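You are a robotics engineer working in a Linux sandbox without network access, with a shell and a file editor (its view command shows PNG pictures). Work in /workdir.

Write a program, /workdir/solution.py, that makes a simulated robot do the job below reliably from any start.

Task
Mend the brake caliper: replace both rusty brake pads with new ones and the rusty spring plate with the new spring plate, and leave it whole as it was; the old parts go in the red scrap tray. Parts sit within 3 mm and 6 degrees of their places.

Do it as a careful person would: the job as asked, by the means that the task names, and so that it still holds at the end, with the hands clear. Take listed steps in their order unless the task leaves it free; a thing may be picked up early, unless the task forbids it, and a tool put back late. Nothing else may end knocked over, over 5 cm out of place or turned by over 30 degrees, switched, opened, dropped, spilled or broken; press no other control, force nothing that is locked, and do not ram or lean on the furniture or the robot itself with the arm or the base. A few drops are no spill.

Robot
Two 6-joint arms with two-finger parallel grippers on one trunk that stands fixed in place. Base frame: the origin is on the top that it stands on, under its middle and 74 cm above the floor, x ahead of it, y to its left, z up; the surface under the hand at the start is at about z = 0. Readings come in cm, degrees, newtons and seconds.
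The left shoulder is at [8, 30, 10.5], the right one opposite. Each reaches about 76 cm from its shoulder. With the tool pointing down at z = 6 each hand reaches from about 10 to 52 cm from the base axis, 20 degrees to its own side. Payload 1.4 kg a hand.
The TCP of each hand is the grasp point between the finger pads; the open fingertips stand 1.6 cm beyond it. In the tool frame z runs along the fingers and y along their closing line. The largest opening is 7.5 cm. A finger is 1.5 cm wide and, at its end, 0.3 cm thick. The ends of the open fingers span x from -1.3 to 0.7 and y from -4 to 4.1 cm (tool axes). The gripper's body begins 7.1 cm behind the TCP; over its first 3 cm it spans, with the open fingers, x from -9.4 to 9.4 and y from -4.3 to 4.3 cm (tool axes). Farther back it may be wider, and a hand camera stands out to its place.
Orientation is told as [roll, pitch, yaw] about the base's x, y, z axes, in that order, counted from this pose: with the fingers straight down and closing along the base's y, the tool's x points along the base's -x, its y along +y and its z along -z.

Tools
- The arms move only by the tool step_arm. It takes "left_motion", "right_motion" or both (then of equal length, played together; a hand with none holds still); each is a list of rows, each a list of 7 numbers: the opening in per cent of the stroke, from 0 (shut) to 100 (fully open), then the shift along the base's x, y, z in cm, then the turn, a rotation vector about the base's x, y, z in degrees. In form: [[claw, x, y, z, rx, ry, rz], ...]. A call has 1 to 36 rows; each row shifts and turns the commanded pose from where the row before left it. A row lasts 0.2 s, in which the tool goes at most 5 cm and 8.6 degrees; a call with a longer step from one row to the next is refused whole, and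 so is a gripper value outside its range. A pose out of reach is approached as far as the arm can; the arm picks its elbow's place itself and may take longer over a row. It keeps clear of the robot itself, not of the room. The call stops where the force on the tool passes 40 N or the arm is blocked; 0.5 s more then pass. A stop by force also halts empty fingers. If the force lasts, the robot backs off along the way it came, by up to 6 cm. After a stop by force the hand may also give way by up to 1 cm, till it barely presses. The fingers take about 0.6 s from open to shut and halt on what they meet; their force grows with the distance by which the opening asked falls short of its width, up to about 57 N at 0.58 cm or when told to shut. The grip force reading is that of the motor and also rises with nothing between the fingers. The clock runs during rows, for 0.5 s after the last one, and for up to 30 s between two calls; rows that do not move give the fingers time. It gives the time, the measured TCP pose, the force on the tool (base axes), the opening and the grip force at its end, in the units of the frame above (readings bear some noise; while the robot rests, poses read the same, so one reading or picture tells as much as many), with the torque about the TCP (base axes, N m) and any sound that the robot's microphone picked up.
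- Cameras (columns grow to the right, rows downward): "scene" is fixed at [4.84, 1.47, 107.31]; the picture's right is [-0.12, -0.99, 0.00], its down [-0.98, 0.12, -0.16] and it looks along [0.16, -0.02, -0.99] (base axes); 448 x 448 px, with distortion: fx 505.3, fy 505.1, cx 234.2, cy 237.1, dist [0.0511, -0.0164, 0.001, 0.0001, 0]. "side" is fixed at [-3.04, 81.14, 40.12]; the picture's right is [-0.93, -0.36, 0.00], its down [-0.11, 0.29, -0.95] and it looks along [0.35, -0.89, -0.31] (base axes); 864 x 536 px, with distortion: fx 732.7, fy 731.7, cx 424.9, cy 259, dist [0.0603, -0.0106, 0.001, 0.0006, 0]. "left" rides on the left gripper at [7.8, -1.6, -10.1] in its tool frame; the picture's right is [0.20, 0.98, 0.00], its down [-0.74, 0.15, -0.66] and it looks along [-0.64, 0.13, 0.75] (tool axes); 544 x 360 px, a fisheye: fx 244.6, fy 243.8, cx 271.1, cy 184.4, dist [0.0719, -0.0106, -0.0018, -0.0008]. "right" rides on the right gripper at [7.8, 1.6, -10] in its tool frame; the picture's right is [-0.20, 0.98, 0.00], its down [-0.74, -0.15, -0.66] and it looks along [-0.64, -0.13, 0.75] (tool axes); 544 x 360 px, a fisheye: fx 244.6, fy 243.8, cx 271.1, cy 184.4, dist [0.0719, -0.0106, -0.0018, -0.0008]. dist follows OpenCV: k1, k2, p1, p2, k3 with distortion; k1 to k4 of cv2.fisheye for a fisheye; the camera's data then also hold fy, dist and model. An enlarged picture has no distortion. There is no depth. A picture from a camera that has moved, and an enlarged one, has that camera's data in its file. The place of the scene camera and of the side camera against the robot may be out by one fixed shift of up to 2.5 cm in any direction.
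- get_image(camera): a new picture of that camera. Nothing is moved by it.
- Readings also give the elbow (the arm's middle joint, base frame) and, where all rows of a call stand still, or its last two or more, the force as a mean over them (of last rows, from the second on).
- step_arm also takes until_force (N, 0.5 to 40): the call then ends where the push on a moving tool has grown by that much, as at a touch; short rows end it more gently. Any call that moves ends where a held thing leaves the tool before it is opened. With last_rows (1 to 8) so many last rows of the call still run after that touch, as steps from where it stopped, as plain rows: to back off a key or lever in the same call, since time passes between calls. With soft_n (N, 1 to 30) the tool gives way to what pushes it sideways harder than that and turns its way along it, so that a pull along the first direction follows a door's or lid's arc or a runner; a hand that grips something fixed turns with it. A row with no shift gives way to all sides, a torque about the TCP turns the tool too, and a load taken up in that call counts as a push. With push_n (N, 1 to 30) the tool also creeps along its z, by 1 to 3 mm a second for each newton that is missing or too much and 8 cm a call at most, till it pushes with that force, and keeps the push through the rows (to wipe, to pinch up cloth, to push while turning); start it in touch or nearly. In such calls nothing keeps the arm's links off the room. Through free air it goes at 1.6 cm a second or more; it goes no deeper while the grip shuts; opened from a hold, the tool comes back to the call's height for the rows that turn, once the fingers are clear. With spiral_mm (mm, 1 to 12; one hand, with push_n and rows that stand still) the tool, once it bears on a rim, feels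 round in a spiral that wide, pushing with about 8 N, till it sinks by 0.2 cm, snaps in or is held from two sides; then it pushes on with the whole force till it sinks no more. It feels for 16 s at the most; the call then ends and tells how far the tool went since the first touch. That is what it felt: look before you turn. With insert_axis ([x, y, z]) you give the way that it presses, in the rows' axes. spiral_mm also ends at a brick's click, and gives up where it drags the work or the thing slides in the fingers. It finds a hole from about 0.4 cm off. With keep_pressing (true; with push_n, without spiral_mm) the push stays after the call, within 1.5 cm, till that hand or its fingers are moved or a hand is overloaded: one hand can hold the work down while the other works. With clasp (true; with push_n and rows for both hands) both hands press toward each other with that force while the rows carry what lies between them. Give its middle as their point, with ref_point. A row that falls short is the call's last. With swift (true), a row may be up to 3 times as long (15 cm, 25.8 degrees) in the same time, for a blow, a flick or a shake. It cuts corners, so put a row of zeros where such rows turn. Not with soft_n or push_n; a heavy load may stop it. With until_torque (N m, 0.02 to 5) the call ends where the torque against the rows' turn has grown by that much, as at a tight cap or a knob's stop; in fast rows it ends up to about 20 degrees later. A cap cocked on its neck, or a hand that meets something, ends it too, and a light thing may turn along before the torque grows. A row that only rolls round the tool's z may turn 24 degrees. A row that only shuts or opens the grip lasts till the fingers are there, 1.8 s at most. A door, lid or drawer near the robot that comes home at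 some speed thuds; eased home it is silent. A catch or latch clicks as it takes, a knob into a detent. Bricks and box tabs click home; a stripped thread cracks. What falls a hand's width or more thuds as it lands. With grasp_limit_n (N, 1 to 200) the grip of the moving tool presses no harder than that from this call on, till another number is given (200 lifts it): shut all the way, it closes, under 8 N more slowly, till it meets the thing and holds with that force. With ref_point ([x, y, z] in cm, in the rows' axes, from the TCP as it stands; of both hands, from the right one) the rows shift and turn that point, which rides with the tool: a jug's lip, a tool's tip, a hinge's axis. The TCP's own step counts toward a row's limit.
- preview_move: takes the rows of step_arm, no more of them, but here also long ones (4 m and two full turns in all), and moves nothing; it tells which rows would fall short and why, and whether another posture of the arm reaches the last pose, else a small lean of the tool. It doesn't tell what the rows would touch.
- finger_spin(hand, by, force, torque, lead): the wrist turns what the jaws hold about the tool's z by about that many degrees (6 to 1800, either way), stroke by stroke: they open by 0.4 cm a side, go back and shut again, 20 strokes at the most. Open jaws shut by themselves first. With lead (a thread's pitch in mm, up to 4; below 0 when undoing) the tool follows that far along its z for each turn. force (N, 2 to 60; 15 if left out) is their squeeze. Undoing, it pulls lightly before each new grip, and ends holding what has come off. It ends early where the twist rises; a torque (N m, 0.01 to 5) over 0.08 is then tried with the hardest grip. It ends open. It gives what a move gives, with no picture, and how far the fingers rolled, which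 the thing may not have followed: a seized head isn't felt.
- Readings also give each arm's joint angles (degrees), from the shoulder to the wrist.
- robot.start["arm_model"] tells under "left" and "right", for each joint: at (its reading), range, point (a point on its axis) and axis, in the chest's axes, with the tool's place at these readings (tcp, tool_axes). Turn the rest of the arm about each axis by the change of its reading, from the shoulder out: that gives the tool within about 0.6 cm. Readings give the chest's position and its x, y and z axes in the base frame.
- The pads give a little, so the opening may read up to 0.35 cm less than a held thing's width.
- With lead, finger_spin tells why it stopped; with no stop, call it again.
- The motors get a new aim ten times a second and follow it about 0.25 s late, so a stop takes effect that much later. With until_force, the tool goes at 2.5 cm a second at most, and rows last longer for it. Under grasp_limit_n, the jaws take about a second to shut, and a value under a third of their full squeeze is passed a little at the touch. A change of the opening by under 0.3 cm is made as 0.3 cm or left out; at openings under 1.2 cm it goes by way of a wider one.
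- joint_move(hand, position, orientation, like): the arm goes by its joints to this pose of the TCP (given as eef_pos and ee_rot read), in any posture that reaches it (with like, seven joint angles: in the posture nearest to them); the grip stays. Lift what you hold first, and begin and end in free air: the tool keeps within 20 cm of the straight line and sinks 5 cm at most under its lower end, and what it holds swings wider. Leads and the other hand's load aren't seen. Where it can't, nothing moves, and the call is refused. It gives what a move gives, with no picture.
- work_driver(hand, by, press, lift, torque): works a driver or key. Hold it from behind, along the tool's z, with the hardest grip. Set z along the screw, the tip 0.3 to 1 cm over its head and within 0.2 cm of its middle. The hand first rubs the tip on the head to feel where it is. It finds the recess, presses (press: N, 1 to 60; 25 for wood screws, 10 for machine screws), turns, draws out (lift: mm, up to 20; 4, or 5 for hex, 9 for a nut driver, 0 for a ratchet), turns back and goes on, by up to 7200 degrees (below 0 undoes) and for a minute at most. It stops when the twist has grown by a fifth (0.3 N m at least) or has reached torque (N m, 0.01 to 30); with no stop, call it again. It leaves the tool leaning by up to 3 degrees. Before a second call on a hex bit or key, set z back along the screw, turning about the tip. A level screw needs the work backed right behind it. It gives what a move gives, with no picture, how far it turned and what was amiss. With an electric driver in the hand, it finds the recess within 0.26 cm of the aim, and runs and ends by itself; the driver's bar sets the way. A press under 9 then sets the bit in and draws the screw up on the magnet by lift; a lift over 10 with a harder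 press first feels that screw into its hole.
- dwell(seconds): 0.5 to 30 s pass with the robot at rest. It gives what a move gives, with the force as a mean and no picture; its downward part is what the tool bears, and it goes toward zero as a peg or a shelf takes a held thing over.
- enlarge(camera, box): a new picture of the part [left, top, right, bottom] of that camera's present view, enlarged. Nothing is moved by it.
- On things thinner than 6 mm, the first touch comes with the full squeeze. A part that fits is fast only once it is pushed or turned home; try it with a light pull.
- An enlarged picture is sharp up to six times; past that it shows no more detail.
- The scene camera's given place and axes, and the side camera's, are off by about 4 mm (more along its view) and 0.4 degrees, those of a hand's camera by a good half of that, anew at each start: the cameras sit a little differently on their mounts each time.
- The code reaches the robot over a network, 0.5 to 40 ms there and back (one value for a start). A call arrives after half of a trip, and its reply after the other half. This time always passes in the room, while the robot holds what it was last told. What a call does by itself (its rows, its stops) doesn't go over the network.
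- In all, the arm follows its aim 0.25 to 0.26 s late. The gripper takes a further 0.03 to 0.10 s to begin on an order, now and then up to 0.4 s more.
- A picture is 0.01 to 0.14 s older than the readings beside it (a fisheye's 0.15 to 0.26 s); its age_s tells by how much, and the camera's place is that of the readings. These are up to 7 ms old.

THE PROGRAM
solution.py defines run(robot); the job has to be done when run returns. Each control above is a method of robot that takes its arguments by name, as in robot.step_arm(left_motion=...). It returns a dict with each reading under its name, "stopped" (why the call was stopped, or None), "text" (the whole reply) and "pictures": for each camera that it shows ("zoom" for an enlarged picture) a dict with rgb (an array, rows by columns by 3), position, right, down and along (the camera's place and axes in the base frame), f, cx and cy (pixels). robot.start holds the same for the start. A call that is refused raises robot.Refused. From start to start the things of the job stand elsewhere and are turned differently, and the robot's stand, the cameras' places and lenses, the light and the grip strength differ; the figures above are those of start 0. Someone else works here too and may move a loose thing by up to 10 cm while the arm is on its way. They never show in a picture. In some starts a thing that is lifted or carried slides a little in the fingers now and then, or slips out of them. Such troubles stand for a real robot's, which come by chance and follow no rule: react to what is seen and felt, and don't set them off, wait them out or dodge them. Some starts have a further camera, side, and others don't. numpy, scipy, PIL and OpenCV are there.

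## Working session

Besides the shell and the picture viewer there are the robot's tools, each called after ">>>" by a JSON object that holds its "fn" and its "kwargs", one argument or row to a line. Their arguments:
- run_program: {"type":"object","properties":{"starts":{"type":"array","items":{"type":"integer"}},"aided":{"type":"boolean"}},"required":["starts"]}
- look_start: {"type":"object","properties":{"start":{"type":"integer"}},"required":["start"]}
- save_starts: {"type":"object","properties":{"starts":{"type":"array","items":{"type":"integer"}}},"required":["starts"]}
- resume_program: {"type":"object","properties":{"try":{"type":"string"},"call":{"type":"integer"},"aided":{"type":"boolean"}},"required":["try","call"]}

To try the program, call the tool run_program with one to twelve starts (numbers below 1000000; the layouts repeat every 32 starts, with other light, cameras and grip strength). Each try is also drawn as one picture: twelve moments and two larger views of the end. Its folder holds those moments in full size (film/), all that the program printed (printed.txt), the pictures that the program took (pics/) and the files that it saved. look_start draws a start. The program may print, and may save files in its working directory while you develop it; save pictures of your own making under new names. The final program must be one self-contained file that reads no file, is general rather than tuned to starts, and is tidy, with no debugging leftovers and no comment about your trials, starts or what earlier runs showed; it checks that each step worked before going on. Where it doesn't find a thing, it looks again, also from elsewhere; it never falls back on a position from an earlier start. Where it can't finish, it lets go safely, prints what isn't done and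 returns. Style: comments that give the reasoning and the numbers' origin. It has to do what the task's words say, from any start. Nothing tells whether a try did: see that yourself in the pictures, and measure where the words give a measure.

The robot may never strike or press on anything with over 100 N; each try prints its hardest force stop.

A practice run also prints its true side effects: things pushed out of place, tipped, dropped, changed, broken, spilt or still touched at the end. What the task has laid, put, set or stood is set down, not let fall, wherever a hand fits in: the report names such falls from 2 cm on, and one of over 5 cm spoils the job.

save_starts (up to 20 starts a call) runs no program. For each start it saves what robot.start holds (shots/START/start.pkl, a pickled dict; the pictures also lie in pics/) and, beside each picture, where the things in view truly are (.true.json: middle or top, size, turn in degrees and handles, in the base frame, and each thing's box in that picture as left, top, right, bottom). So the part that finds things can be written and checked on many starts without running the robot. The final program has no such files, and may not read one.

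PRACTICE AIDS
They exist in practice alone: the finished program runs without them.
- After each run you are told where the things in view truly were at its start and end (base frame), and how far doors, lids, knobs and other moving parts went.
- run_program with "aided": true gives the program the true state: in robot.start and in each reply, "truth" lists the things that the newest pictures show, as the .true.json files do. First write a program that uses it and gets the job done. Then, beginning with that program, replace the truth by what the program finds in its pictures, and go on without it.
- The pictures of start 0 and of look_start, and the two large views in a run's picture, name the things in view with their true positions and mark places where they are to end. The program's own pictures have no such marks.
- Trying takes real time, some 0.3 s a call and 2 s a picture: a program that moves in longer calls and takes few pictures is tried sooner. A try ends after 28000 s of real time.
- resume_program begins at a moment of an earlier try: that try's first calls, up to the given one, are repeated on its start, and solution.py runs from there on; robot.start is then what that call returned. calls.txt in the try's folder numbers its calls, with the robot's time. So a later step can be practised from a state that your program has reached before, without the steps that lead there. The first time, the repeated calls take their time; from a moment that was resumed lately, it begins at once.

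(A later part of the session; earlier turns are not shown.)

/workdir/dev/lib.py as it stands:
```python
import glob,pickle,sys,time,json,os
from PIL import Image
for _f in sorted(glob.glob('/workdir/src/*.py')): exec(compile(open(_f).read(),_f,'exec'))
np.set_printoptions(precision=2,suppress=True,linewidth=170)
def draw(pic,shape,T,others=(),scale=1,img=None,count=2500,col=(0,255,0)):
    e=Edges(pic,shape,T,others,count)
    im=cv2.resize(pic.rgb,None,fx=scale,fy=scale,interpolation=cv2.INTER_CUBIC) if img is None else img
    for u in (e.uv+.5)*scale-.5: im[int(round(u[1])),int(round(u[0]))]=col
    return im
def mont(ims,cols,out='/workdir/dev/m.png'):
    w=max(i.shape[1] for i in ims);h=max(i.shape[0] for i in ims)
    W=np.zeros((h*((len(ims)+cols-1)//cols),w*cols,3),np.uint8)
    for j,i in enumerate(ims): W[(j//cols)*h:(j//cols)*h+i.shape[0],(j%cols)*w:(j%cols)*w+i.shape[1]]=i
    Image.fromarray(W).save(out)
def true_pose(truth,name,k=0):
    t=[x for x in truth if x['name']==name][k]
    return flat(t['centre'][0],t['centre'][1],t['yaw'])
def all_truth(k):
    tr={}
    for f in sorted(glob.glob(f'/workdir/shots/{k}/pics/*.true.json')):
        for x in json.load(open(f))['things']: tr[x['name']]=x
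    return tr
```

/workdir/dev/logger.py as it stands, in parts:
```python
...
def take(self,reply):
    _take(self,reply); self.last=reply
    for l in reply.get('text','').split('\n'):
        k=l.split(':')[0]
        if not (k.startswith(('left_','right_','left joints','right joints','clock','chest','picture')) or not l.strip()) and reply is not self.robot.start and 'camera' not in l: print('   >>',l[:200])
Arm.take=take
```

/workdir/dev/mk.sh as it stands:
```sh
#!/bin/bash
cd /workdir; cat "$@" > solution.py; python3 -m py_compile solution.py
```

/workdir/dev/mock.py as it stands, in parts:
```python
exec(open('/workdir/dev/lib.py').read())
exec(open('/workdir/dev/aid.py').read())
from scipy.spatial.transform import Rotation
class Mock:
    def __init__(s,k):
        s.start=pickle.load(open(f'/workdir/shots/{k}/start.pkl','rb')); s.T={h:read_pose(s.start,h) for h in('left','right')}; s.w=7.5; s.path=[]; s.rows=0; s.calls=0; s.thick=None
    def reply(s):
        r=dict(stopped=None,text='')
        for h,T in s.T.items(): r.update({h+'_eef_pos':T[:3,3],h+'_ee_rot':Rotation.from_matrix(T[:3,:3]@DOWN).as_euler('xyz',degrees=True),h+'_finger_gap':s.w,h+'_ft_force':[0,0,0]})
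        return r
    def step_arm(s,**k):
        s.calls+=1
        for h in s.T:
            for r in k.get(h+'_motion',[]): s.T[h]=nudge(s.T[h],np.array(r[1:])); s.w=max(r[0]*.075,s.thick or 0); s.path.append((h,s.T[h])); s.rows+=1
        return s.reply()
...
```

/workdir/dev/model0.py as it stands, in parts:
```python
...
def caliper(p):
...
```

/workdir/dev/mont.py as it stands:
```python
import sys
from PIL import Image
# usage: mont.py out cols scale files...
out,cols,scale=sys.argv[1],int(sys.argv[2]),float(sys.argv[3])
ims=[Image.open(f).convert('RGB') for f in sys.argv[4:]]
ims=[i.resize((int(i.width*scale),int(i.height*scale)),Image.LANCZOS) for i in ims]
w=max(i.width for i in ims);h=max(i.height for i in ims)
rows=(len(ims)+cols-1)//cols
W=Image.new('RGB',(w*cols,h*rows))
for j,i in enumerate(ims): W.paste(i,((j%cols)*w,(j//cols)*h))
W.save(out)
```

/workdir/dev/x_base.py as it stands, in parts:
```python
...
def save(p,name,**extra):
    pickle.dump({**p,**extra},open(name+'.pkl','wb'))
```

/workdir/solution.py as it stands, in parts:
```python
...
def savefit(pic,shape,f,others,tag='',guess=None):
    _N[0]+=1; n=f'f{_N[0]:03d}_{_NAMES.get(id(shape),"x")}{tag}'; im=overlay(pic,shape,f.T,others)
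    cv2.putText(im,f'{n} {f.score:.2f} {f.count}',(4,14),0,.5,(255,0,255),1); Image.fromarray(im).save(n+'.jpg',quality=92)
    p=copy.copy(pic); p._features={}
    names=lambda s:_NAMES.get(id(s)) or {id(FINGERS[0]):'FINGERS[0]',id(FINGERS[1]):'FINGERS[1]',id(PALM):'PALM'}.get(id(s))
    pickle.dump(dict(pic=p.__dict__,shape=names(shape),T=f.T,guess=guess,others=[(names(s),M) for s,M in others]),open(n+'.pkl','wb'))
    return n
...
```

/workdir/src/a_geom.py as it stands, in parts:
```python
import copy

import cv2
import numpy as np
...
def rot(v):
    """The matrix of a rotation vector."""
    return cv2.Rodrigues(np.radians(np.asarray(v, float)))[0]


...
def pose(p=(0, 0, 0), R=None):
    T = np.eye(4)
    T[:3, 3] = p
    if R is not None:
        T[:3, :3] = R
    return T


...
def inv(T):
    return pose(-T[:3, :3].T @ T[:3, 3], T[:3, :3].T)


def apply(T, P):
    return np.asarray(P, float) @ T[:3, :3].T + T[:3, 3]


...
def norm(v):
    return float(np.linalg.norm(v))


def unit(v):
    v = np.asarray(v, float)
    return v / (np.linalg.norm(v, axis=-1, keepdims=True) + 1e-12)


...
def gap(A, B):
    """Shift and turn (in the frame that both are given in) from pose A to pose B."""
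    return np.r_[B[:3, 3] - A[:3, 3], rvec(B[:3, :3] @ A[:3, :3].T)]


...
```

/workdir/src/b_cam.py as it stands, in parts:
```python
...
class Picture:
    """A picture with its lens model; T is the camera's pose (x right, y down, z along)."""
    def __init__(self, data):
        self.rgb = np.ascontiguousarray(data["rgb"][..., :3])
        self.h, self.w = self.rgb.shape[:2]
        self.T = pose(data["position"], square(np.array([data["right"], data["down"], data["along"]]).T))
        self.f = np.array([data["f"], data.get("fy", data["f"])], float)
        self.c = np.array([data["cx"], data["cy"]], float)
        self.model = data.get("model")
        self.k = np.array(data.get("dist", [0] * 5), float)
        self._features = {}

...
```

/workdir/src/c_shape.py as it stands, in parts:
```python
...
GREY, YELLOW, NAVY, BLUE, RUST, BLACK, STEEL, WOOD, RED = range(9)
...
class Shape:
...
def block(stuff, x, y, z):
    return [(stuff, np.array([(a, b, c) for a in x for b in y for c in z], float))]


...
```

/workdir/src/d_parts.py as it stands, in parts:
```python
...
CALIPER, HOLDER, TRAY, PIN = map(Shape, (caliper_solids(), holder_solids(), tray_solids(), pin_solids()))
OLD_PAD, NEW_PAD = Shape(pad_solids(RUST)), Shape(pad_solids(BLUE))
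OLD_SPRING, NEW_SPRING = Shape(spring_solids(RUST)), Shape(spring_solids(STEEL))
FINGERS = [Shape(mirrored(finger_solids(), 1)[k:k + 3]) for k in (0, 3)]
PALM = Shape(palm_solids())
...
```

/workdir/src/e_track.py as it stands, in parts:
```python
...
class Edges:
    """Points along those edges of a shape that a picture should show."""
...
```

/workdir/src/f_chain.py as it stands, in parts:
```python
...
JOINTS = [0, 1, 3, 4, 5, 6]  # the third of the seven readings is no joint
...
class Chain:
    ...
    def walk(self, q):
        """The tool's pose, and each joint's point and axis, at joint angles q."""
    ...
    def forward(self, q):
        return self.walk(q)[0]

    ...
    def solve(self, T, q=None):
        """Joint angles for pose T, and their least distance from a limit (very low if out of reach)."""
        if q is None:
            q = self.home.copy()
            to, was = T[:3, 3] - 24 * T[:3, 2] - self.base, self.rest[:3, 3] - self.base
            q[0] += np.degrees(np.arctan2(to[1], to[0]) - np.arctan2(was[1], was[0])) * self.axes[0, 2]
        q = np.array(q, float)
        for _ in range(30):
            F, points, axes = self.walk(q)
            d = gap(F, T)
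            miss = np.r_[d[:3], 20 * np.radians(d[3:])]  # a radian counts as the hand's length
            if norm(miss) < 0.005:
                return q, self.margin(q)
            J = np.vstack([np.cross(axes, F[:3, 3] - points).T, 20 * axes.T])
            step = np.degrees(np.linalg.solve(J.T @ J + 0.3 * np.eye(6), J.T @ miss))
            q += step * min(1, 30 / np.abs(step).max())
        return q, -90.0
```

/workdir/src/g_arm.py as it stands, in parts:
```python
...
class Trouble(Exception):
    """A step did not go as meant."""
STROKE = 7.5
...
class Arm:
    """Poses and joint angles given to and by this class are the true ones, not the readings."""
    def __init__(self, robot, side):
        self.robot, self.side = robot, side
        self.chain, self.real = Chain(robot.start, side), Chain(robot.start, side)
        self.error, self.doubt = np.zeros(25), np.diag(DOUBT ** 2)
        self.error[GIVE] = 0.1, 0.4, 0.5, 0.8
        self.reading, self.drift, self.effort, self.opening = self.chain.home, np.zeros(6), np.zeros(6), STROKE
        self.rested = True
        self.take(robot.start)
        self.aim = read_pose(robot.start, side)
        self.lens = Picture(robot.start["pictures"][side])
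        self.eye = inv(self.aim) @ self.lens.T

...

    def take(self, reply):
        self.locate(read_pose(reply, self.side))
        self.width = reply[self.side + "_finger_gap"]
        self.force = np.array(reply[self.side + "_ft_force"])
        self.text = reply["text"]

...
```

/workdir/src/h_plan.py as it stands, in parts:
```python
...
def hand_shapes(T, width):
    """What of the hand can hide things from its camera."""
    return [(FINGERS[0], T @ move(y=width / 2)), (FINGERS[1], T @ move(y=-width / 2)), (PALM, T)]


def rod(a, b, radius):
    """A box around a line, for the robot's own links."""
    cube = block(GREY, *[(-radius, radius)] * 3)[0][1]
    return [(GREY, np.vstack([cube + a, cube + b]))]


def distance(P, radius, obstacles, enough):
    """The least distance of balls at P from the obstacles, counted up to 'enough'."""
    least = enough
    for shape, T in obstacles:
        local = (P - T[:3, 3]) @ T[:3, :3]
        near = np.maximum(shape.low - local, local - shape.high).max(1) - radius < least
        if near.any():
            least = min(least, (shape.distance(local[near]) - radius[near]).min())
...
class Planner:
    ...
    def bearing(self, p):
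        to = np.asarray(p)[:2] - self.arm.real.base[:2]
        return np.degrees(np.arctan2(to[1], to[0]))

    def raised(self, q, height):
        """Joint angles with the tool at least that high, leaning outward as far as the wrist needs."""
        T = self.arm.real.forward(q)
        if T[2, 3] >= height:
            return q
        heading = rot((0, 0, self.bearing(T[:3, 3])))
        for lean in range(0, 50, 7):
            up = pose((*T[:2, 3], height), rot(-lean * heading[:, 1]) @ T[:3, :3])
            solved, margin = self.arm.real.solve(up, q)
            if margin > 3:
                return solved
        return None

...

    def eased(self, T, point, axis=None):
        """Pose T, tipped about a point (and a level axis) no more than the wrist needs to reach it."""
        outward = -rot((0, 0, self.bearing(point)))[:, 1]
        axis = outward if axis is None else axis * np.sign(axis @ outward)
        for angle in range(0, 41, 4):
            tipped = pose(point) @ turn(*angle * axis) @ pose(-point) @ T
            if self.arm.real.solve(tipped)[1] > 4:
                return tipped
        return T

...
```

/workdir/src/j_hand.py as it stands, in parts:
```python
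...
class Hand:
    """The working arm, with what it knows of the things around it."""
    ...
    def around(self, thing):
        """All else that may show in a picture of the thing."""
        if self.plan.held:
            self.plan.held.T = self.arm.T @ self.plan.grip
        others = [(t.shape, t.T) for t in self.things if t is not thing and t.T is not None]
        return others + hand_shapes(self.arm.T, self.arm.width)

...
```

```bash
cd /workdir && python3 - <<'EOF'
s=open('src/g_arm.py').read()
s=s.replace('''    def take(self, reply):
        self.locate''','''    def take(self, reply):
        self.reading = np.array(reply[self.side + "_joint angles"])[JOINTS]
        self.locate''')
s=s.replace("self.reading, self.drift, self.effort, self.opening = self.chain.home, np.zeros(6), np.zeros(6), STROKE\n        self.rested = True",
 "self.drift, self.effort, self.opening, self.rested = np.zeros(6), np.zeros(6), STROKE, True")
open('src/g_arm.py','w').write(s)
s=open('src/f_chain.py').read()
s=s.replace('''                return q, self.margin(q)
''','''                q -= 360 * np.round((q - (self.low + self.high) / 2) / 360)
                return q, self.margin(q)
''')
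open('src/f_chain.py','w').write(s)
s=open('src/h_plan.py').read()
a=s.index('    def raised('); b=s.index('    def eased(')
s=s[:a]+'''    def raised(self, q, height, radius=0.0):
        """Joint angles with the tool at least that high and far out, leaning outward as far as the wrist needs."""
        T = self.arm.real.forward(q)
        heading, out = rot((0, 0, self.bearing(T[:3, 3]))), max(radius - norm(T[:2, 3] - self.arm.real.base[:2]), 0)
        if T[2, 3] >= height and out == 0:
            return q
        for lean in range(0, 50, 7):
            up = pose((*T[:2, 3], max(height, T[2, 3])) + out * heading[:, 0], rot(-lean * heading[:, 1]) @ T[:3, :3])
            solved, margin = self.arm.real.solve(up, q)
            if margin > 3:
                return solved
        return None

    def route(self, goal):
        """Corners of a free way to joint angles 'goal'; it goes up, over and down."""
        start, width, load, obstacles = self.arm.q, self.arm.opening, self.load(), self.obstacles()
        width = max(width, self.arm.width)
        ends = [self.room(q, width, obstacles, load) for q in (start, goal)]
        low = min(self.arm.real.forward(q)[2, 3] for q in (start, goal))
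        far = norm(gap(self.arm.T, self.arm.real.forward(goal))[:2]) > 8
        # Long ways lead over the tallest loose things (9.2 cm), as these may have been moved.
        level = 12 + (2 if load is None else max(2, load[:, 2].max())) if far else low
        best, best_spare = None, -1.5
        for radius, height in itertools.product((0, 22, 28), level + np.array([0, 3, 6, 10, 14])):
            corners = [start, self.raised(start, height, radius), self.raised(goal, height, radius), goal]
            if any(q is None for q in corners):
                continue
            qs = np.vstack([np.linspace(a, b, int(np.abs(b - a).max() / 2.5) + 2) for a, b in zip(corners, corners[1:])])
            P = np.array([self.arm.real.forward(q)[:3, 3] for q in qs])
            # Near its ends a way cannot have more room than the ends have.
            wanted = np.minimum(2.0, np.minimum(*[end + 0.25 * np.linalg.norm(P - p, axis=1) - 0.3
                                                  for end, p in zip(ends, P[[0, -1]])]))
            room = np.array([self.room(q, width, obstacles, load, 2.0) for q in qs])
            if (room >= wanted - 1e-6).all():
                return corners[1:]
            if (room - wanted).min() > best_spare and (room > np.minimum(wanted - 0.2, 0.3)).all():
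                best, best_spare = corners[1:], (room - wanted).min()
        if best is None:
            raise Trouble("no free way was found")
        return best

'''+s[b:]
s=s.replace('''def rod(a, b, radius):
    """A box around a line, for the robot's own links."""
    cube = block(GREY, *[(-radius, radius)] * 3)[0][1]
    return [(GREY, np.vstack([cube + a, cube + b]))]
''','''def rod(a, b, radius):
    """A solid around a line, for the robot's own links."""
    ball = radius * unit([v for v in itertools.product((-1, 0, 1), repeat=3) if any(v)])
    return [(GREY, np.vstack([ball + a, ball + b]))]


def robot_shape(idle):
    """The trunk, which is a foot with a pole on it, and the idle arm."""
    T, joints, _ = idle.real.walk(idle.q)
    line = [joints[0] * (1, 1, 0), *joints[1:], T[:3, 3]]
    links = sum((rod(a, b, 6) for a, b in zip(line, line[1:])), [])
    return Shape(links + rod((0, 0, 0), (0, 0, 5), 6.5) + rod((0, 0, 0), (0, 0, 100), 3))
''')
open('src/h_plan.py','w').write(s)
s=open('src/a_geom.py').read().replace('import copy\n','import copy\nimport itertools\n'); open('src/a_geom.py','w').write(s)
s=open('dev/aid.py').read()
import re
s=re.sub(r"    T,pts,_=idle.*\n","    j.plan.fixed=[(robot_shape(idle),np.eye(4))]\n",s); open('dev/aid.py','w').write(s)
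s=open('dev/mock.py').read()
s=s.replace("s.thick=None","s.thick=None; s.ch={h:Chain(s.start,h) for h in s.T}; s.q={h:s.ch[h].home for h in s.T}")
s=s.replace("h+'_ft_force':[0,0,0]}","h+'_ft_force':[0,0,0],h+'_joint angles':np.insert(s.q[h],2,0)}")
s=s.replace("s.rows+=1","s.rows+=1; s.q[h]=s.ch[h].solve(s.T[h],s.q[h])[0]")
open('dev/mock.py','w').write(s)
EOF
(python3 dev/mock.py $(seq 0 15) > /tmp/a.txt 2>&1 & python3 dev/mock.py $(seq 16 31) > /tmp/b.txt 2>&1; wait); cat /tmp/a.txt /tmp/b.txt
```

```text
0 5s 207 845 ['[6. 1.]', '[-4.  5.]', '[ 0. -5.]', 'nspr:there is no room to reach the new spring @take_new_spring:196,take_new:178', 'fitspr:a pose is out of reach @fit_spring:224,go:144']
1 6s 231 956 ['[6. 1.]', '[-4.  5.]', '[ 0. -5.]']
2 5s 230 948 ['[6. 1.]', '[-4.  5.]', '[ 0. -5.]']
3 4s 203 772 ['[6. 5.]', '[ 4. -5.]', '[-2.  3.]', 'npad:there is no room to reach the new pad @take_new_pad:192,take_new:178', 'fitpad:a pose is out of reach @fit_pad:200,go:144']
4 3s 229 897 ['[6. 5.]', '[-2.  5.]', '[ 2. -5.]']
5 5s 229 971 ['[6. 1.]', '[-4.  5.]', '[ 0. -5.]']
6 5s 230 921 ['[6. 1.]', '[-4.  5.]', '[ 0. -5.]']
7 6s 230 912 ['[6. 1.]', '[-4.  5.]', '[ 0. -5.]']
8 8s 228 834 ['[6. 5.]', '[ 4. -5.]', '[-2.  3.]']
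9 3s 229 840 ['[6. 5.]', '[ 4. -5.]', '[-2.  3.]']
10 6s 230 915 ['[6. 1.]', '[-4.  5.]', '[ 0. -5.]']
11 5s 230 913 ['[6. 1.]', '[-4.  5.]', '[ 0. -5.]']
12 3s 228 821 ['[6. 5.]', '[ 4. -5.]', '[-2.  3.]']
13 3s 228 814 ['[6. 5.]', '[ 4. -5.]', '[-2.  3.]']
14 5s 229 910 ['[6. 1.]', '[-4.  5.]', '[ 0. -5.]']
15 5s 207 851 ['[6. 1.]', '[-4.  5.]', '[ 0. -5.]', 'nspr:there is no room to reach the new spring @take_new_spring:196,take_new:178', 'fitspr:a pose is out of reach @fit_spring:224,go:144']
16 9s 157 685 ['[6. 5.]', '[-2.  5.]', '[ 2. -5.]', 'fitspr:no free way was found @fit_spring:224,go:145', 'takepin:no free way was found @take_pin:73,go:145']
17 4s 229 844 ['[6. 5.]', '[ 4. -5.]', '[-2.  3.]']
18 5s 230 899 ['[6. 1.]', '[-4.  5.]', '[ 0. -5.]']
19 5s 208 856 ['[6. 1.]', '[-4.  5.]', '[ 0. -5.]', 'nspr:there is no room to reach the new spring @take_new_spring:196,take_new:178', 'fitspr:a pose is out of reach @fit_spring:224,go:144']
20 6s 228 860 ['[4. 7.]', '[ 4. -3.]', '[-4.  1.]']
21 5s 229 881 ['[6. 1.]', '[-4.  5.]', '[ 0. -5.]']
22 6s 207 829 ['[6. 1.]', '[-4.  5.]', '[ 0. -5.]', 'nspr:there is no room to reach the new spring @take_new_spring:196,take_new:178', 'fitspr:a pose is out of reach @fit_spring:224,go:144']
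23 5s 231 925 ['[6. 1.]', '[-4.  5.]', '[ 0. -5.]']
24 5s 230 935 ['[6. 1.]', '[-4.  5.]', '[ 0. -5.]']
25 7s 229 867 ['[6. 5.]', '[ 4. -5.]', '[-2.  3.]']
26 5s 231 931 ['[6. 1.]', '[-4.  5.]', '[ 0. -5.]']
27 5s 229 926 ['[6. 1.]', '[-4.  5.]', '[ 0. -5.]']
28 5s 231 947 ['[6. 1.]', '[-4.  5.]', '[ 0. -5.]']
29 5s 230 904 ['[6. 1.]', '[-4.  5.]', '[ 0. -5.]']
30 4s 229 892 ['[6. 1.]', '[-4.  5.]', '[ 0. -5.]']
31 4s 229 975 ['[6. 1.]', '[-4.  5.]', '[ 0. -5.]']
```

```bash
cd /workdir && cat > dev/dbg.py <<'EOF'


# ---- development only: overlays of all fits, and a log
import os, pickle, time, sys
from PIL import Image
np.set_printoptions(precision=2,suppress=True,linewidth=200)
DBG=dict(n=0,calls=0,job=None,f=None)
_NAMES={id(globals()[n]):n for n in 'CALIPER HOLDER TRAY PIN OLD_PAD NEW_PAD OLD_SPRING NEW_SPRING PALM'.split()}
_NAMES.update({id(FINGERS[0]):'FINGERS[0]',id(FINGERS[1]):'FINGERS[1]'})
def log(*a):
    with open('log.txt','a') as f: print(*a,file=f)
def overlay(pic,shape,T,others=(),name='',img=None,col=(0,255,0)):
    e=Edges(pic,shape,inv(pic.T)@T,[(s,inv(pic.T)@M) for s,M in others],1200)
    im=pic.rgb.copy() if img is None else img
    for u in e.uv: im[int(round(u[1])),int(round(u[0]))]=col
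    return im
def savefit(pic,shape,f,others,guess=None,**kw):
    DBG['n']+=1; n=f'f{DBG["n"]:03d}_{_NAMES.get(id(shape),"x")}'; im=overlay(pic,shape,f.T,others)
    cv2.putText(im,f'{n} {f.score:.2f} {f.count}',(4,14),0,.5,(255,0,255),1); Image.fromarray(im).save(n+'.jpg',quality=92)
    p=dict(pic.__dict__); p['_features']={}; p['rgb']=cv2.imencode('.png',pic.rgb)[1]
    pickle.dump(dict(pic=p,shape=_NAMES.get(id(shape)),T=f.T,guess=guess,others=[(_NAMES.get(id(s)),M) for s,M in others],**kw),open(n+'.pkl','wb'))
    return n
_fit=Hand.fit
def fit(self,pic,thing,slack,prior,guess=None):
    f=_fit(self,pic,thing,slack,prior,guess); g=thing.T if guess is None else guess
    n=savefit(pic,thing.shape,f,self.around(thing),g,slack=slack,prior=prior,tool=self.arm.T,width=self.arm.width)
    log(' ',n,'%.2f'%f.score,f.count,gap(np.eye(4),inv(g)@f.T),'sd',np.sqrt(np.diag(f.spread))); return f
Hand.fit=fit
_take=Arm.take
def take(self,reply):
    _take(self,reply)
    if reply is self.robot.start: return
    for l in reply.get('text','').split('\n'):
        k=l.split(':')[0]
        if not (k.startswith(('left_','right_','left joints','right joints','clock','chest','picture')) or not l.strip()) and 'camera' not in l: log('   >>',l[:260])
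Arm.take=take
_play=Arm.play
def play(self,path,rest=0,effort=np.zeros(6)):
    who=sys._getframe(1).f_code.co_name; who2=sys._getframe(2).f_code.co_name
    try: _play(self,path,rest,effort)
    finally:
        j=DBG['job']
        if j is not None and self is j.arm and j.caliper.T is not None:
            C=j.caliper.T; R=C[:3,:3]; d=gap(self.real.forward(path[-1]),self.T); ex=''
            if who=='bear': ex='F %.1f'%norm(sys._getframe(1).f_locals['force'])
            p=apply(inv(C),(self.T@j.plan.grip if j.plan.held else self.T)[:3,3])
            log('   ',who2[:9].ljust(9),who[:6].ljust(6),'H' if j.plan.held else 'T',p,'e',d[:3]@R,np.round(d[3:]@R,1),'f',np.round(self.force@R),'w',self.width,ex)
Arm.play=play
_learn=Arm.learn
def learn(self,pic,fit,m):
    ok=_learn(self,pic,fit,m)
    if not ok: log('  REJECTED')
    return ok
Arm.learn=learn
EOF
cat >> dev/lib.py <<'EOF'
DBG=dict(calls=0); log=lambda *a:None
def loadfit(f):
    d=pickle.load(open(f,'rb')); p=Picture.__new__(Picture); p.__dict__=d['pic']
    if p.rgb.ndim<3: p.rgb=cv2.imdecode(p.rgb,1)
    d['pic']=p; d['shape']=eval(d['shape']); d['others']=[(eval(n),M) for n,M in d['others'] if n]; return d
EOF
dev/mk.sh src/*.py dev/dbg.py dev/aid.py
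```

```text
(no output)
```

>>> {"fn": "run_program", "kwargs": {
  "starts": [5,9],
  "aided": true
}}

```text
start 5: the program ran to its end; ended at 189 s after 146 calls; force stops 0; side effects: bp old0 is still touched; picture: runs/018_start5/film.png
truly, at the start (base frame, cm): new blue brake pad middle [30.9, 22.7, 4.8], turned -92.0 degrees; new blue brake pad middle [31.0, 28.3, 4.8], turned 88.0 degrees; new spring plate middle [15.8, 7.2, 1.7], turned -12.0 degrees; pad pin middle [27.7, 6.1, 8.4], turned -90.0 degrees; pad pin middle [35.3, 6.1, 8.4], turned -90.0 degrees; rusty brake pad middle [31.5, 5.2, 7.2], turned -90.0 degrees; rusty brake pad middle [31.5, 8.8, 7.2], turned 90.0 degrees; rusty spring plate middle [31.5, 7.0, 8.9], turned -90.0 degrees; red scrap tray inside top [35.0, -24.5, 0.4], turned -90.0 degrees; red scrap tray middle [35.0, -24.5, 1.8], turned -90.0 degrees; pad holder middle [31.0, 25.5, 1.2], turned -92.0 degrees; caliper brush middle [62.9, -35.5, 1.9], turned -81.0 degrees; leaflet middle [59.7, 9.5, 13.3], turned -93.0 degrees; caliper cleaner aerosol middle [67.0, 62.0, 10.0], turned -82.0 degrees
truly, at the end (base frame, cm): new blue brake pad middle [30.9, 22.7, 4.8], turned -92.0 degrees; new blue brake pad middle [31.0, 28.3, 4.8], turned 88.0 degrees; new spring plate middle [15.8, 7.2, 1.7], turned -12.0 degrees; pad pin middle [35.7, 38.6, 0.5], turned 97.0 degrees; pad pin middle [25.4, 42.3, 0.5], turned -48.0 degrees; rusty brake pad middle [41.0, -20.6, 4.2], turned 177.0 degrees; rusty brake pad middle [31.5, 8.8, 7.2], turned 90.0 degrees; rusty spring plate middle [35.7, -29.9, 2.1], turned -60.0 degrees; red scrap tray inside top [35.0, -24.5, 0.4], turned -90.0 degrees; red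 scrap tray middle [35.0, -24.5, 1.8], turned -90.0 degrees; caliper brush middle [62.9, -35.5, 1.9], turned -81.0 degrees; leaflet middle [59.7, 9.5, 13.3], turned -93.0 degrees
TROUBLE scrap something is in the way

start 9: the program ran to its end; ended at 169 s after 143 calls; force stops 0; side effects: bp old0 is still touched; picture: runs/018_start9/film.png
truly, at the start (base frame, cm): new blue brake pad middle [22.1, -17.2, 4.8], turned -35.0 degrees; new blue brake pad middle [17.5, -14.0, 4.8], turned 145.0 degrees; new spring plate middle [15.4, 0.5, 1.7], turned 142.0 degrees; pad pin middle [36.5, -25.6, 8.4], turned -45.0 degrees; pad pin middle [41.8, -20.2, 8.4], turned -45.0 degrees; rusty brake pad middle [39.8, -23.6, 7.2], turned -45.0 degrees; rusty brake pad middle [37.2, -21.0, 7.2], turned 135.0 degrees; rusty spring plate middle [38.5, -22.3, 8.9], turned -45.0 degrees; red scrap tray inside top [63.3, -42.1, 0.4], turned -45.0 degrees; pad paste tub middle [33.2, 31.8, 2.8], turned -57.0 degrees; caliper cleaner aerosol middle [24.7, 41.7, 10.0], turned -37.0 degrees; leaflet middle [50.2, -4.6, 13.3], turned -47.0 degrees; pad holder middle [19.8, -15.6, 1.2], turned -35.0 degrees; red scrap tray middle [63.3, -42.1, 1.8], turned -45.0 degrees; sleeve case middle [74.6, 46.5, 16.8], turned 140.0 degrees; sleeve case lid middle [73.6, 45.4, 22.3], turned to -0.0 degrees (shut 0.0, open 105.0)
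truly, at the end (base frame, cm): new blue brake pad middle [22.1, -17.2, 4.8], turned -35.0 degrees; new blue brake pad middle [17.5, -14.0, 4.8], turned 145.0 degrees; new spring plate middle [15.4, 0.5, 1.7], turned 142.0 degrees; pad pin middle [27.3, -36.7, 0.5], turned 64.0 degrees; pad pin middle [31.8, -46.2, 0.5], turned -121.0 degrees; rusty brake pad middle [62.1, -48.4, 3.9], turned -44.0 degrees; rusty brake pad middle [37.2, -21.0, 7.2], turned 135.0 degrees; rusty spring plate middle [70.6, -42.7, 2.1], turned -16.0 degrees; red scrap tray inside top [63.3, -42.1, 0.4], turned -45.0 degrees; red scrap tray middle [63.3, -42.1, 1.8], turned -45.0 degrees; caliper cleaner aerosol middle [24.7, 41.7, 10.0], turned -37.0 degrees; pad paste tub middle [33.2, 31.8, 2.8], turned -57.0 degrees; caliper brush middle [90.8, -30.1, 1.9], turned -36.0 degrees; leaflet middle [50.2, -4.6, 13.3], turned -47.0 degrees
truly, parts that move: sleeve case lid turns from 0 (shut) to 105 (open) degrees: -0 at the start, -0 to -0 on the way, -0 at the end
TROUBLE scrap something is in the way
```

```bash
cd /workdir && sed -n '/===== pull/,$p' runs/018_start5/log.txt | cut -c1-170 | awk '/=====/{n++} n!=3 && n!=4'
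```

```text
===== pull 0
    go        travel T [ 5.87 -3.76 14.06] e [ 0.09  0.04 -0.1 ] [ 0.1  0.3 -0.1] f [7. 4. 4.] w 3.02 
  f011_CALIPER 0.50 657 [-0.02  0.02  0.06 -0.22 -0.38  0.06] sd [0.02 0.02 0.02 0.13 0.16 0.09]
    close_on  glide  T [ 5.46 -3.95 11.19] e [-0.02 -0.15  0.02] [-0.2  0.2  0. ] f [7. 4. 2.] w 3.02 
    settle    glide  T [ 5.53 -3.7  11.07] e [ 0.05  0.1  -0.1 ] [ 0.1 -0.1 -0. ] f [4. 2. 1.] w 3.02 
    settle    glide  T [ 5.52 -3.79 11.16] e [ 0.04  0.01 -0.01] [-0.   0.1 -0. ] f [-3. -2. -3.] w 3.02 
    close_on  push   T [ 5.29 -4.02 10.09] e [-0.1  -0.22 -0.07] [-0.3  0.5 -0.1] f [6. 4. 1.] w 3.02 
    close_on  push   T [ 5.22 -3.96  9.18] e [-0.06 -0.16  0.01] [-0.2  0.2 -0. ] f [7. 3. 1.] w 3.02 
    drive     bear   H [ 4.1  -3.98  8.49] e [ 0.1  -0.15  0.01] [-0.2  0.1 -0.1] f [-9. -3. -6.] w 1.16 F 6.0
    drive     bear   H [ 4.12 -4.02  8.52] e [ 0.02 -0.04  0.02] [-0.1  0.1 -0.2] f [-10.  -1.  -5.] w 1.16 F 6.9
    drive     bear   H [ 4.08 -4.05  8.51] e [-0.03 -0.02 -0.01] [-0.   0.2 -0.1] f [-2.  6.  2.] w 1.16 F 8.9
    drive     bear   H [ 4.07 -4.06  8.51] e [-0.01 -0.   -0.  ] [-0.   0.2 -0.1] f [-10.   3.  -3.] w 1.16 F 10.9
    drive     bear   H [ 4.04 -4.05  8.5 ] e [-0.03  0.01 -0.01] [ 0.   0.1 -0. ] f [-12.   2.  -3.] w 1.16 F 12.9
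    drive     bear   H [ 4.04 -4.05  8.48] e [-0.   -0.   -0.03] [ 0.1  0.1 -0.1] f [-13.   5.  -1.] w 1.16 F 14.9
    drive     bear   H [ 4.02 -4.07  8.47] e [-0.02 -0.02 -0.01] [ 0.1  0.1 -0. ] f [-18.   0.  -5.] w 1.16 F 16.9
    drive     bear   H [ 4.02 -4.08  8.46] e [ 0.   -0.01 -0.01] [0.1 0.2 0. ] f [-21.  -1.  -6.] w 1.16 F 18.9
    drive     bear   H [ 4.04 -4.06  8.47] e [0.02 0.02 0.  ] [0.1 0.1 0.1] f [-22.  -2.  -8.] w 1.16 F 20.9
    drive     bear   H [ 4.84 -4.04  8.41] e [ 0.79  0.01 -0.02] [-0.  -1.5 -0.3] f [-25.  -7. -10.] w 1.16 F 22.9
    drive     bear   H [ 5.8  -4.    8.36] e [ 0.93  0.05 -0.04] [ 0.1 -2.3  0.1] f [-25.  -7.  -7.] w 1.16 F 22.0
    drive     bear   H [ 6.95 -4.03  8.35] e [ 1.11 -0.03 -0.01] [ 0.2 -2.7  0.1] f [-25.  -8.  -5.] w 1.16 F 20.7
   >> heard: pop
    drive     bear   H [13.82 -2.79  9.26] e [6.63 1.16 1.17] [  2.7 -16.   -1.7] f [-7. -4. -3.] w 1.16 F 19.0
    pull_pin  glide  H [14.68 -3.89  8.49] e [ 0.17 -0.07  0.03] [ 0.4 -0.8 -0.2] f [-8. -4. -3.] w 1.16 
  f012_PIN 0.19 328 [ 0.14  0.02  0.5  -0.    7.25 -0.04] sd [0.06 0.02 0.13 0.2  1.21 0.17]
  f013_PIN 0.22 329 [ 0.22  0.01  0.33 -0.    2.2   0.  ] sd [0.08 0.02 0.13 0.2  1.18 0.17]
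  f014_PIN 0.45 339 [ 0.18 -0.06  0.52  0.02 15.76  0.17] sd [0.11 0.02 0.09 0.2  0.82 0.16]
  f015_PIN 0.49 339 [-0.23 -0.04  0.24  0.01  8.4   0.18] sd [0.11 0.02 0.09 0.2  0.87 0.16]
  f016_PIN 0.54 334 [-0.26 -0.04 -0.03  0.    0.9   0.23] sd [0.11 0.02 0.09 0.2  0.88 0.17]
  f017_PIN 0.55 335 [-0.24 -0.04 -0.31 -0.01 -6.44  0.28] sd [0.12 0.02 0.09 0.2  0.84 0.16]
  f018_PIN 0.16 309 [ 0.08 -0.   -0.28  0.   -0.56  0.04] sd [0.06 0.02 0.04 0.2  0.53 0.17]
===== lay 0
    go        travel H [-32.73   7.49   4.04] e [ 0.13  0.   -0.01] [-0.2  0.2  0.2] f [-1. -0.  3.] w 1.16 
    lay_pin   glide  H [-32.6    7.36   2.11] e [ 0.26 -0.12  0.05] [-0.7 -0.3 -0. ] f [-0. -1.  2.] w 1.16 
    settle    glide  H [-32.63   7.39   1.94] e [ 0.23 -0.09 -0.12] [-0.2 -0.1 -0.1] f [-2.  6. -1.] w 1.16 
    settle    glide  H [-32.9    7.57   2.08] e [-0.04  0.08  0.03] [0.2 0.  0.1] f [ 1. -3. -2.] w 1.16 
    lay_pin   glide  H [-32.72   7.24   1.1 ] e [ 0.14 -0.24  0.04] [-0.4 -0.1  0. ] f [ 1. -1.  4.] w 1.16 
    let_go    glide  T [-32.93   8.62   7.12] e [0.01 0.05 0.17] [ 0.3  0.  -0. ] f [-0.  1. -4.] w 2.46 
  f019_PIN 0.53 309 [-0.17 -0.03  0.02  0.01  0.1  -0.32] sd [0.08 0.01 0.1  0.4  0.38 0.16]
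===== ospr 0
    go        travel T [-0.47 -0.05 15.07] e [ 0.03 -0.05 -0.05] [-0.3 -0.1 -0.1] f [2. 3. 2.] w 2.75 
  f029_CALIPER 0.51 633 [ 0.14 -0.16 -0.02 -0.07  0.01 -0.23] sd [0.02 0.02 0.02 0.15 0.18 0.12]
    close_on  glide  T [-0.53 -0.01 13.17] e [-0.04 -0.01 -0.05] [ 0.1 -0.  -0.2] f [2. 3. 0.] w 2.75 
    close_on  push   T [-0.46 -0.23 11.9 ] e [ 0.05 -0.22  0.01] [-0.3  0.3 -0.1] f [2. 3. 2.] w 2.75 
    close_on  push   T [-0.49 -0.22 10.58] e [ 0.01 -0.22 -0.05] [-0.3  0.2 -0.1] f [0. 1. 3.] w 2.75 
    take_old  push   H [0.13 0.02 7.92] e [ 0.12  0.1  -0.08] [ 0.2 -0.2 -0. ] f [-2. -2. -3.] w 1.54 
    take_old  push   H [0.04 0.01 8.87] e [0.04 0.1  0.07] [ 0.1 -0.1  0. ] f [-2. -3. -4.] w 1.54 
    take_old  push   H [ 0.1  -0.05  9.68] e [0.09 0.04 0.08] [ 0.1 -0.1 -0.1] f [-3. -3. -4.] w 1.54 
    take_old_ glide  H [ 0.04  0.16 12.78] e [0.05 0.16 0.08] [ 0.1  0.1 -0.1] f [-3. -6. -4.] w 1.54 
===== scrap 0
    go        travel H [37.12  4.32  4.8 ] e [-0.33 -0.18 -0.6 ] [-0.2  0.9  0.3] f [-5. -3. -1.] w 1.54 
  f030_OLD_SPRING 0.46 635 [ 0.01  0.03 -0.09  0.07  0.7  -0.  ] sd [0.03 0.01 0.03 0.15 0.49 0.15]
    scrap     glide  H [37.25  4.26  2.34] e [-0.2  -0.21 -0.54] [-0.5  1.2 -0. ] f [15.  7.  1.] w 1.54 
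    settle    glide  H [37.37  4.46  2.48] e [-0.09 -0.04 -0.42] [-0.3  0.7  0.1] f [12.  6.  1.] w 1.54 
    settle    glide  H [37.39  4.56  2.57] e [-0.08  0.06 -0.33] [-0.3  0.5  0.1] f [-1. -2. -4.] w 1.54 
    settle    glide  H [37.41  4.42  2.6 ] e [-0.07 -0.08 -0.31] [-0.1  0.3  0. ] f [15.  7.  1.] w 1.54 
    settle    glide  H [37.6   4.56  3.  ] e [0.09 0.06 0.06] [ 0.1 -0.2 -0. ] f [11.  5.  1.] w 1.54 
    scrap     push   H [37.31  4.47  2.24] e [-0.16 -0.03 -0.16] [-0.3  0.5  0.1] f [14.  7.  0.] w 1.54 
    scrap     push   H [37.28  4.44  1.7 ] e [-0.2  -0.05 -0.21] [-0.3  0.4  0.1] f [14.  6.  0.] w 1.54 
    scrap     push   H [37.59  4.47  1.6 ] e [ 0.07 -0.04  0.16] [ 0.3 -0.4 -0.1] f [-6. -2. -0.] w 1.54 
    let_go    glide  T [33.68  2.3   8.24] e [0.28 0.15 0.11] [ 0.2 -0.4 -0.1] f [12.  6.  1.] w 3.54 
===== opad 0
    go        travel T [ 2.28 -0.42 15.36] e [-0.04  0.13 -0.05] [ 0.3 -0.1 -0. ] f [5. 5. 2.] w 2.44 
  f031_CALIPER 0.56 681 [-0.19  0.16  0.05  0.3   0.12  0.33] sd [0.01 0.02 0.02 0.12 0.1  0.09]
    close_on  glide  T [ 2.19 -0.67 13.65] e [-0.13 -0.13  0.15] [-0.1 -0.1 -0.1] f [4. 4. 3.] w 2.44 
    settle    glide  T [ 2.37 -0.62 13.59] e [ 0.05 -0.08  0.08] [ 0.2 -0.4 -0.1] f [ 1.  0. -1.] w 2.44 
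    settle    glide  T [ 2.22 -0.54 13.56] e [-0.1   0.    0.06] [ 0.1 -0.2  0. ] f [5. 3. 2.] w 2.44 
    close_on  push   T [ 2.05 -0.72 12.26] e [-0.22 -0.18  0.03] [-0.4  0.4  0.1] f [2. 2. 3.] w 2.44 
    close_on  push   T [ 2.13 -0.71 10.85] e [-0.19 -0.16 -0.05] [-0.3  0.3  0. ] f [4. 4. 2.] w 2.44 
    take_old  push   H [ 2.58 -0.09  3.41] e [-0.01 -0.07 -0.13] [-0.1  0.1 -0.1] f [ 0.  1. -7.] w 0.49 
    take_old  push   H [ 2.55 -0.05  4.08] e [-0.05 -0.03 -0.2 ] [-0.1 -0.   0. ] f [ 1.  1. -7.] w 0.49 
    take_old  push   H [ 2.59 -0.08  4.84] e [-0.   -0.07 -0.18] [-0.1  0.1 -0.1] f [-3. -3. -7.] w 0.49 
    take_old  push   H [ 2.55 -0.06  5.76] e [-0.04 -0.05  0.  ] [-0.1  0.1  0. ] f [-5. -4. -7.] w 0.49 
    take_old  push   H [ 2.59 -0.09  6.38] e [ 0.   -0.09 -0.12] [-0.   0.1 -0.1] f [-5. -3. -7.] w 0.49 
    take_old  push   H [ 2.61 -0.06  7.12] e [-0.01 -0.04 -0.12] [-0.1 -0.1  0.1] f [-5. -4. -7.] w 0.49 
    take_old  push   H [2.52 0.02 7.88] e [-0.09  0.   -0.11] [ 0.1 -0.1  0.2] f [-5. -4. -8.] w 0.49 
    take_old  push   H [ 2.5  -0.18  8.6 ] e [-0.08 -0.14 -0.12] [-0.3  0.2 -0. ] f [-6. -5. -7.] w 0.49 
    take_old  push   H [ 2.42 -0.15  9.42] e [-0.15 -0.09 -0.03] [-0.4  0.2  0.1] f [-5. -4. -7.] w 0.49 
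    take_old  push   H [ 2.47 -0.14 10.08] e [-0.11 -0.1  -0.11] [-0.3  0.2  0.1] f [-6. -4. -7.] w 0.49 
===== scrap 0
    go        travel H [27.26 11.9   3.53] e [-0.23 -0.8  -0.69] [-2.1  0.9 -0.7] f [ 0. -0.  1.] w 0.49 
  f032_OLD_PAD 0.35 498 [-0.01  0.01  0.05  1.1  -0.03 -0.03] sd [0.02 0.03 0.06 0.33 0.14 0.14]
    scrap     glide  H [27.17 12.02  0.82] e [-0.31 -0.67 -0.89] [-2.1  1.5 -1.1] f [-0.  0.  0.] w 0.49 
    settle    glide  H [27.6  12.18  1.04] e [ 0.07 -0.56 -0.72] [-1.6  0.9 -1. ] f [-13.  -4.  -5.] w 0.49 
```

```bash
cd /workdir && grep -h CALIPER runs/018_start5/log.txt runs/018_start9/log.txt | cut -c1-120; python3 dev/mont.py dev/m.png 3 1 runs/018_start5/f0{11,29,31}_CALIPER.jpg runs/018_start5/f017_PIN.jpg runs/018_start5/f030*.jpg runs/018_start5/f032*.jpg
```

```text
  f001_CALIPER 0.54 776 [-0.5   0.19  0.04  0.17 -0.14  3.23] sd [0.02 0.02 0.05 0.17 0.22 0.14]
  f002_CALIPER 0.52 798 [ 0.41  0.03  0.43  0.63 -1.39 -0.37] sd [0.02 0.02 0.04 0.16 0.18 0.11]
  f003_CALIPER 0.53 735 [-0.16 -0.02 -0.16 -0.52  0.07  0.21] sd [0.02 0.03 0.04 0.23 0.21 0.16]
  f004_CALIPER 0.51 677 [-0.1  -0.06 -0.06 -0.46  0.23 -0.19] sd [0.04 0.03 0.03 0.17 0.31 0.18]
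  f005_CALIPER 0.47 681 [-0.08 -0.01 -0.02  0.17  0.22 -0.05] sd [0.02 0.02 0.03 0.17 0.12 0.13]
  f006_CALIPER 0.56 841 [-0.   -0.    0.03  0.16 -0.05  0.  ] sd [0.01 0.01 0.02 0.1  0.1  0.08]
  f007_CALIPER 0.51 742 [ 0.04  0.04  0.05  0.25 -0.12 -0.08] sd [0.02 0.01 0.03 0.11 0.14 0.09]
  f008_CALIPER 0.55 747 [-0.02 -0.06 -0.04 -0.   -0.04 -0.13] sd [0.01 0.01 0.03 0.1  0.12 0.09]
  f009_CALIPER 0.46 721 [ 0.04 -0.01  0.09 -0.04 -0.39  0.09] sd [0.02 0.02 0.02 0.13 0.11 0.11]
  f010_CALIPER 0.49 718 [ 0.04  0.    0.04  0.25 -0.19 -0.05] sd [0.02 0.02 0.02 0.13 0.2  0.13]
  f011_CALIPER 0.50 657 [-0.02  0.02  0.06 -0.22 -0.38  0.06] sd [0.02 0.02 0.02 0.13 0.16 0.09]
  f020_CALIPER 0.58 521 [-0.01  0.07  0.05  0.05 -0.04  0.05] sd [0.03 0.03 0.02 0.27 0.24 0.13]
  f029_CALIPER 0.51 633 [ 0.14 -0.16 -0.02 -0.07  0.01 -0.23] sd [0.02 0.02 0.02 0.15 0.18 0.12]
  f031_CALIPER 0.56 681 [-0.19  0.16  0.05  0.3   0.12  0.33] sd [0.01 0.02 0.02 0.12 0.1  0.09]
  f001_CALIPER 0.43 748 [ 0.24 -0.51 -0.39 -1.92 -0.19  1.69] sd [0.03 0.03 0.06 0.19 0.22 0.15]
  f002_CALIPER 0.45 739 [ 0.21 -0.26 -0.17  0.06 -0.17 -0.42] sd [0.02 0.02 0.04 0.17 0.17 0.11]
  f003_CALIPER 0.47 758 [-0.1  -0.16 -0.28 -0.15  0.2   0.05] sd [0.02 0.03 0.04 0.23 0.2  0.15]
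  f004_CALIPER 0.40 671 [ 0.03 -0.    0.13 -0.21  0.07 -0.24] sd [0.04 0.03 0.03 0.18 0.32 0.19]
  f005_CALIPER 0.50 712 [-0.12 -0.1  -0.09 -0.07  0.25 -0.14] sd [0.02 0.02 0.03 0.19 0.11 0.12]
  f006_CALIPER 0.47 816 [ 0.07 -0.04  0.02 -0.06  0.03 -0.22] sd [0.01 0.02 0.03 0.11 0.11 0.1 ]
  f007_CALIPER 0.42 762 [-0.07  0.11  0.08  0.23  0.09 -0.03] sd [0.02 0.01 0.03 0.1  0.14 0.08]
  f008_CALIPER 0.45 727 [-0.01 -0.07  0.02 -0.03  0.14 -0.15] sd [0.02 0.02 0.03 0.12 0.14 0.1 ]
  f009_CALIPER 0.41 740 [ 0.01  0.05  0.07  0.21 -0.24  0.16] sd [0.01 0.02 0.03 0.13 0.12 0.1 ]
  f010_CALIPER 0.43 681 [-0.02  0.02  0.03  0.06  0.04  0.01] sd [0.03 0.02 0.03 0.14 0.22 0.14]
  f011_CALIPER 0.53 529 [ 0.06 -0.04  0.08 -0.11 -0.41 -0.12] sd [0.03 0.03 0.02 0.25 0.23 0.12]
  f020_CALIPER 0.48 799 [ 0.05 -0.04 -0.   -0.07 -0.19  0.  ] sd [0.01 0.02 0.03 0.17 0.1  0.08]
  f029_CALIPER 0.49 677 [ 0.06 -0.04  0.04  0.05  0.01 -0.08] sd [0.02 0.02 0.02 0.15 0.16 0.12]
  f031_CALIPER 0.53 716 [-0.19  0.05  0.03 -0.13  0.16  0.29] sd [0.01 0.03 0.02 0.14 0.09 0.09]
```

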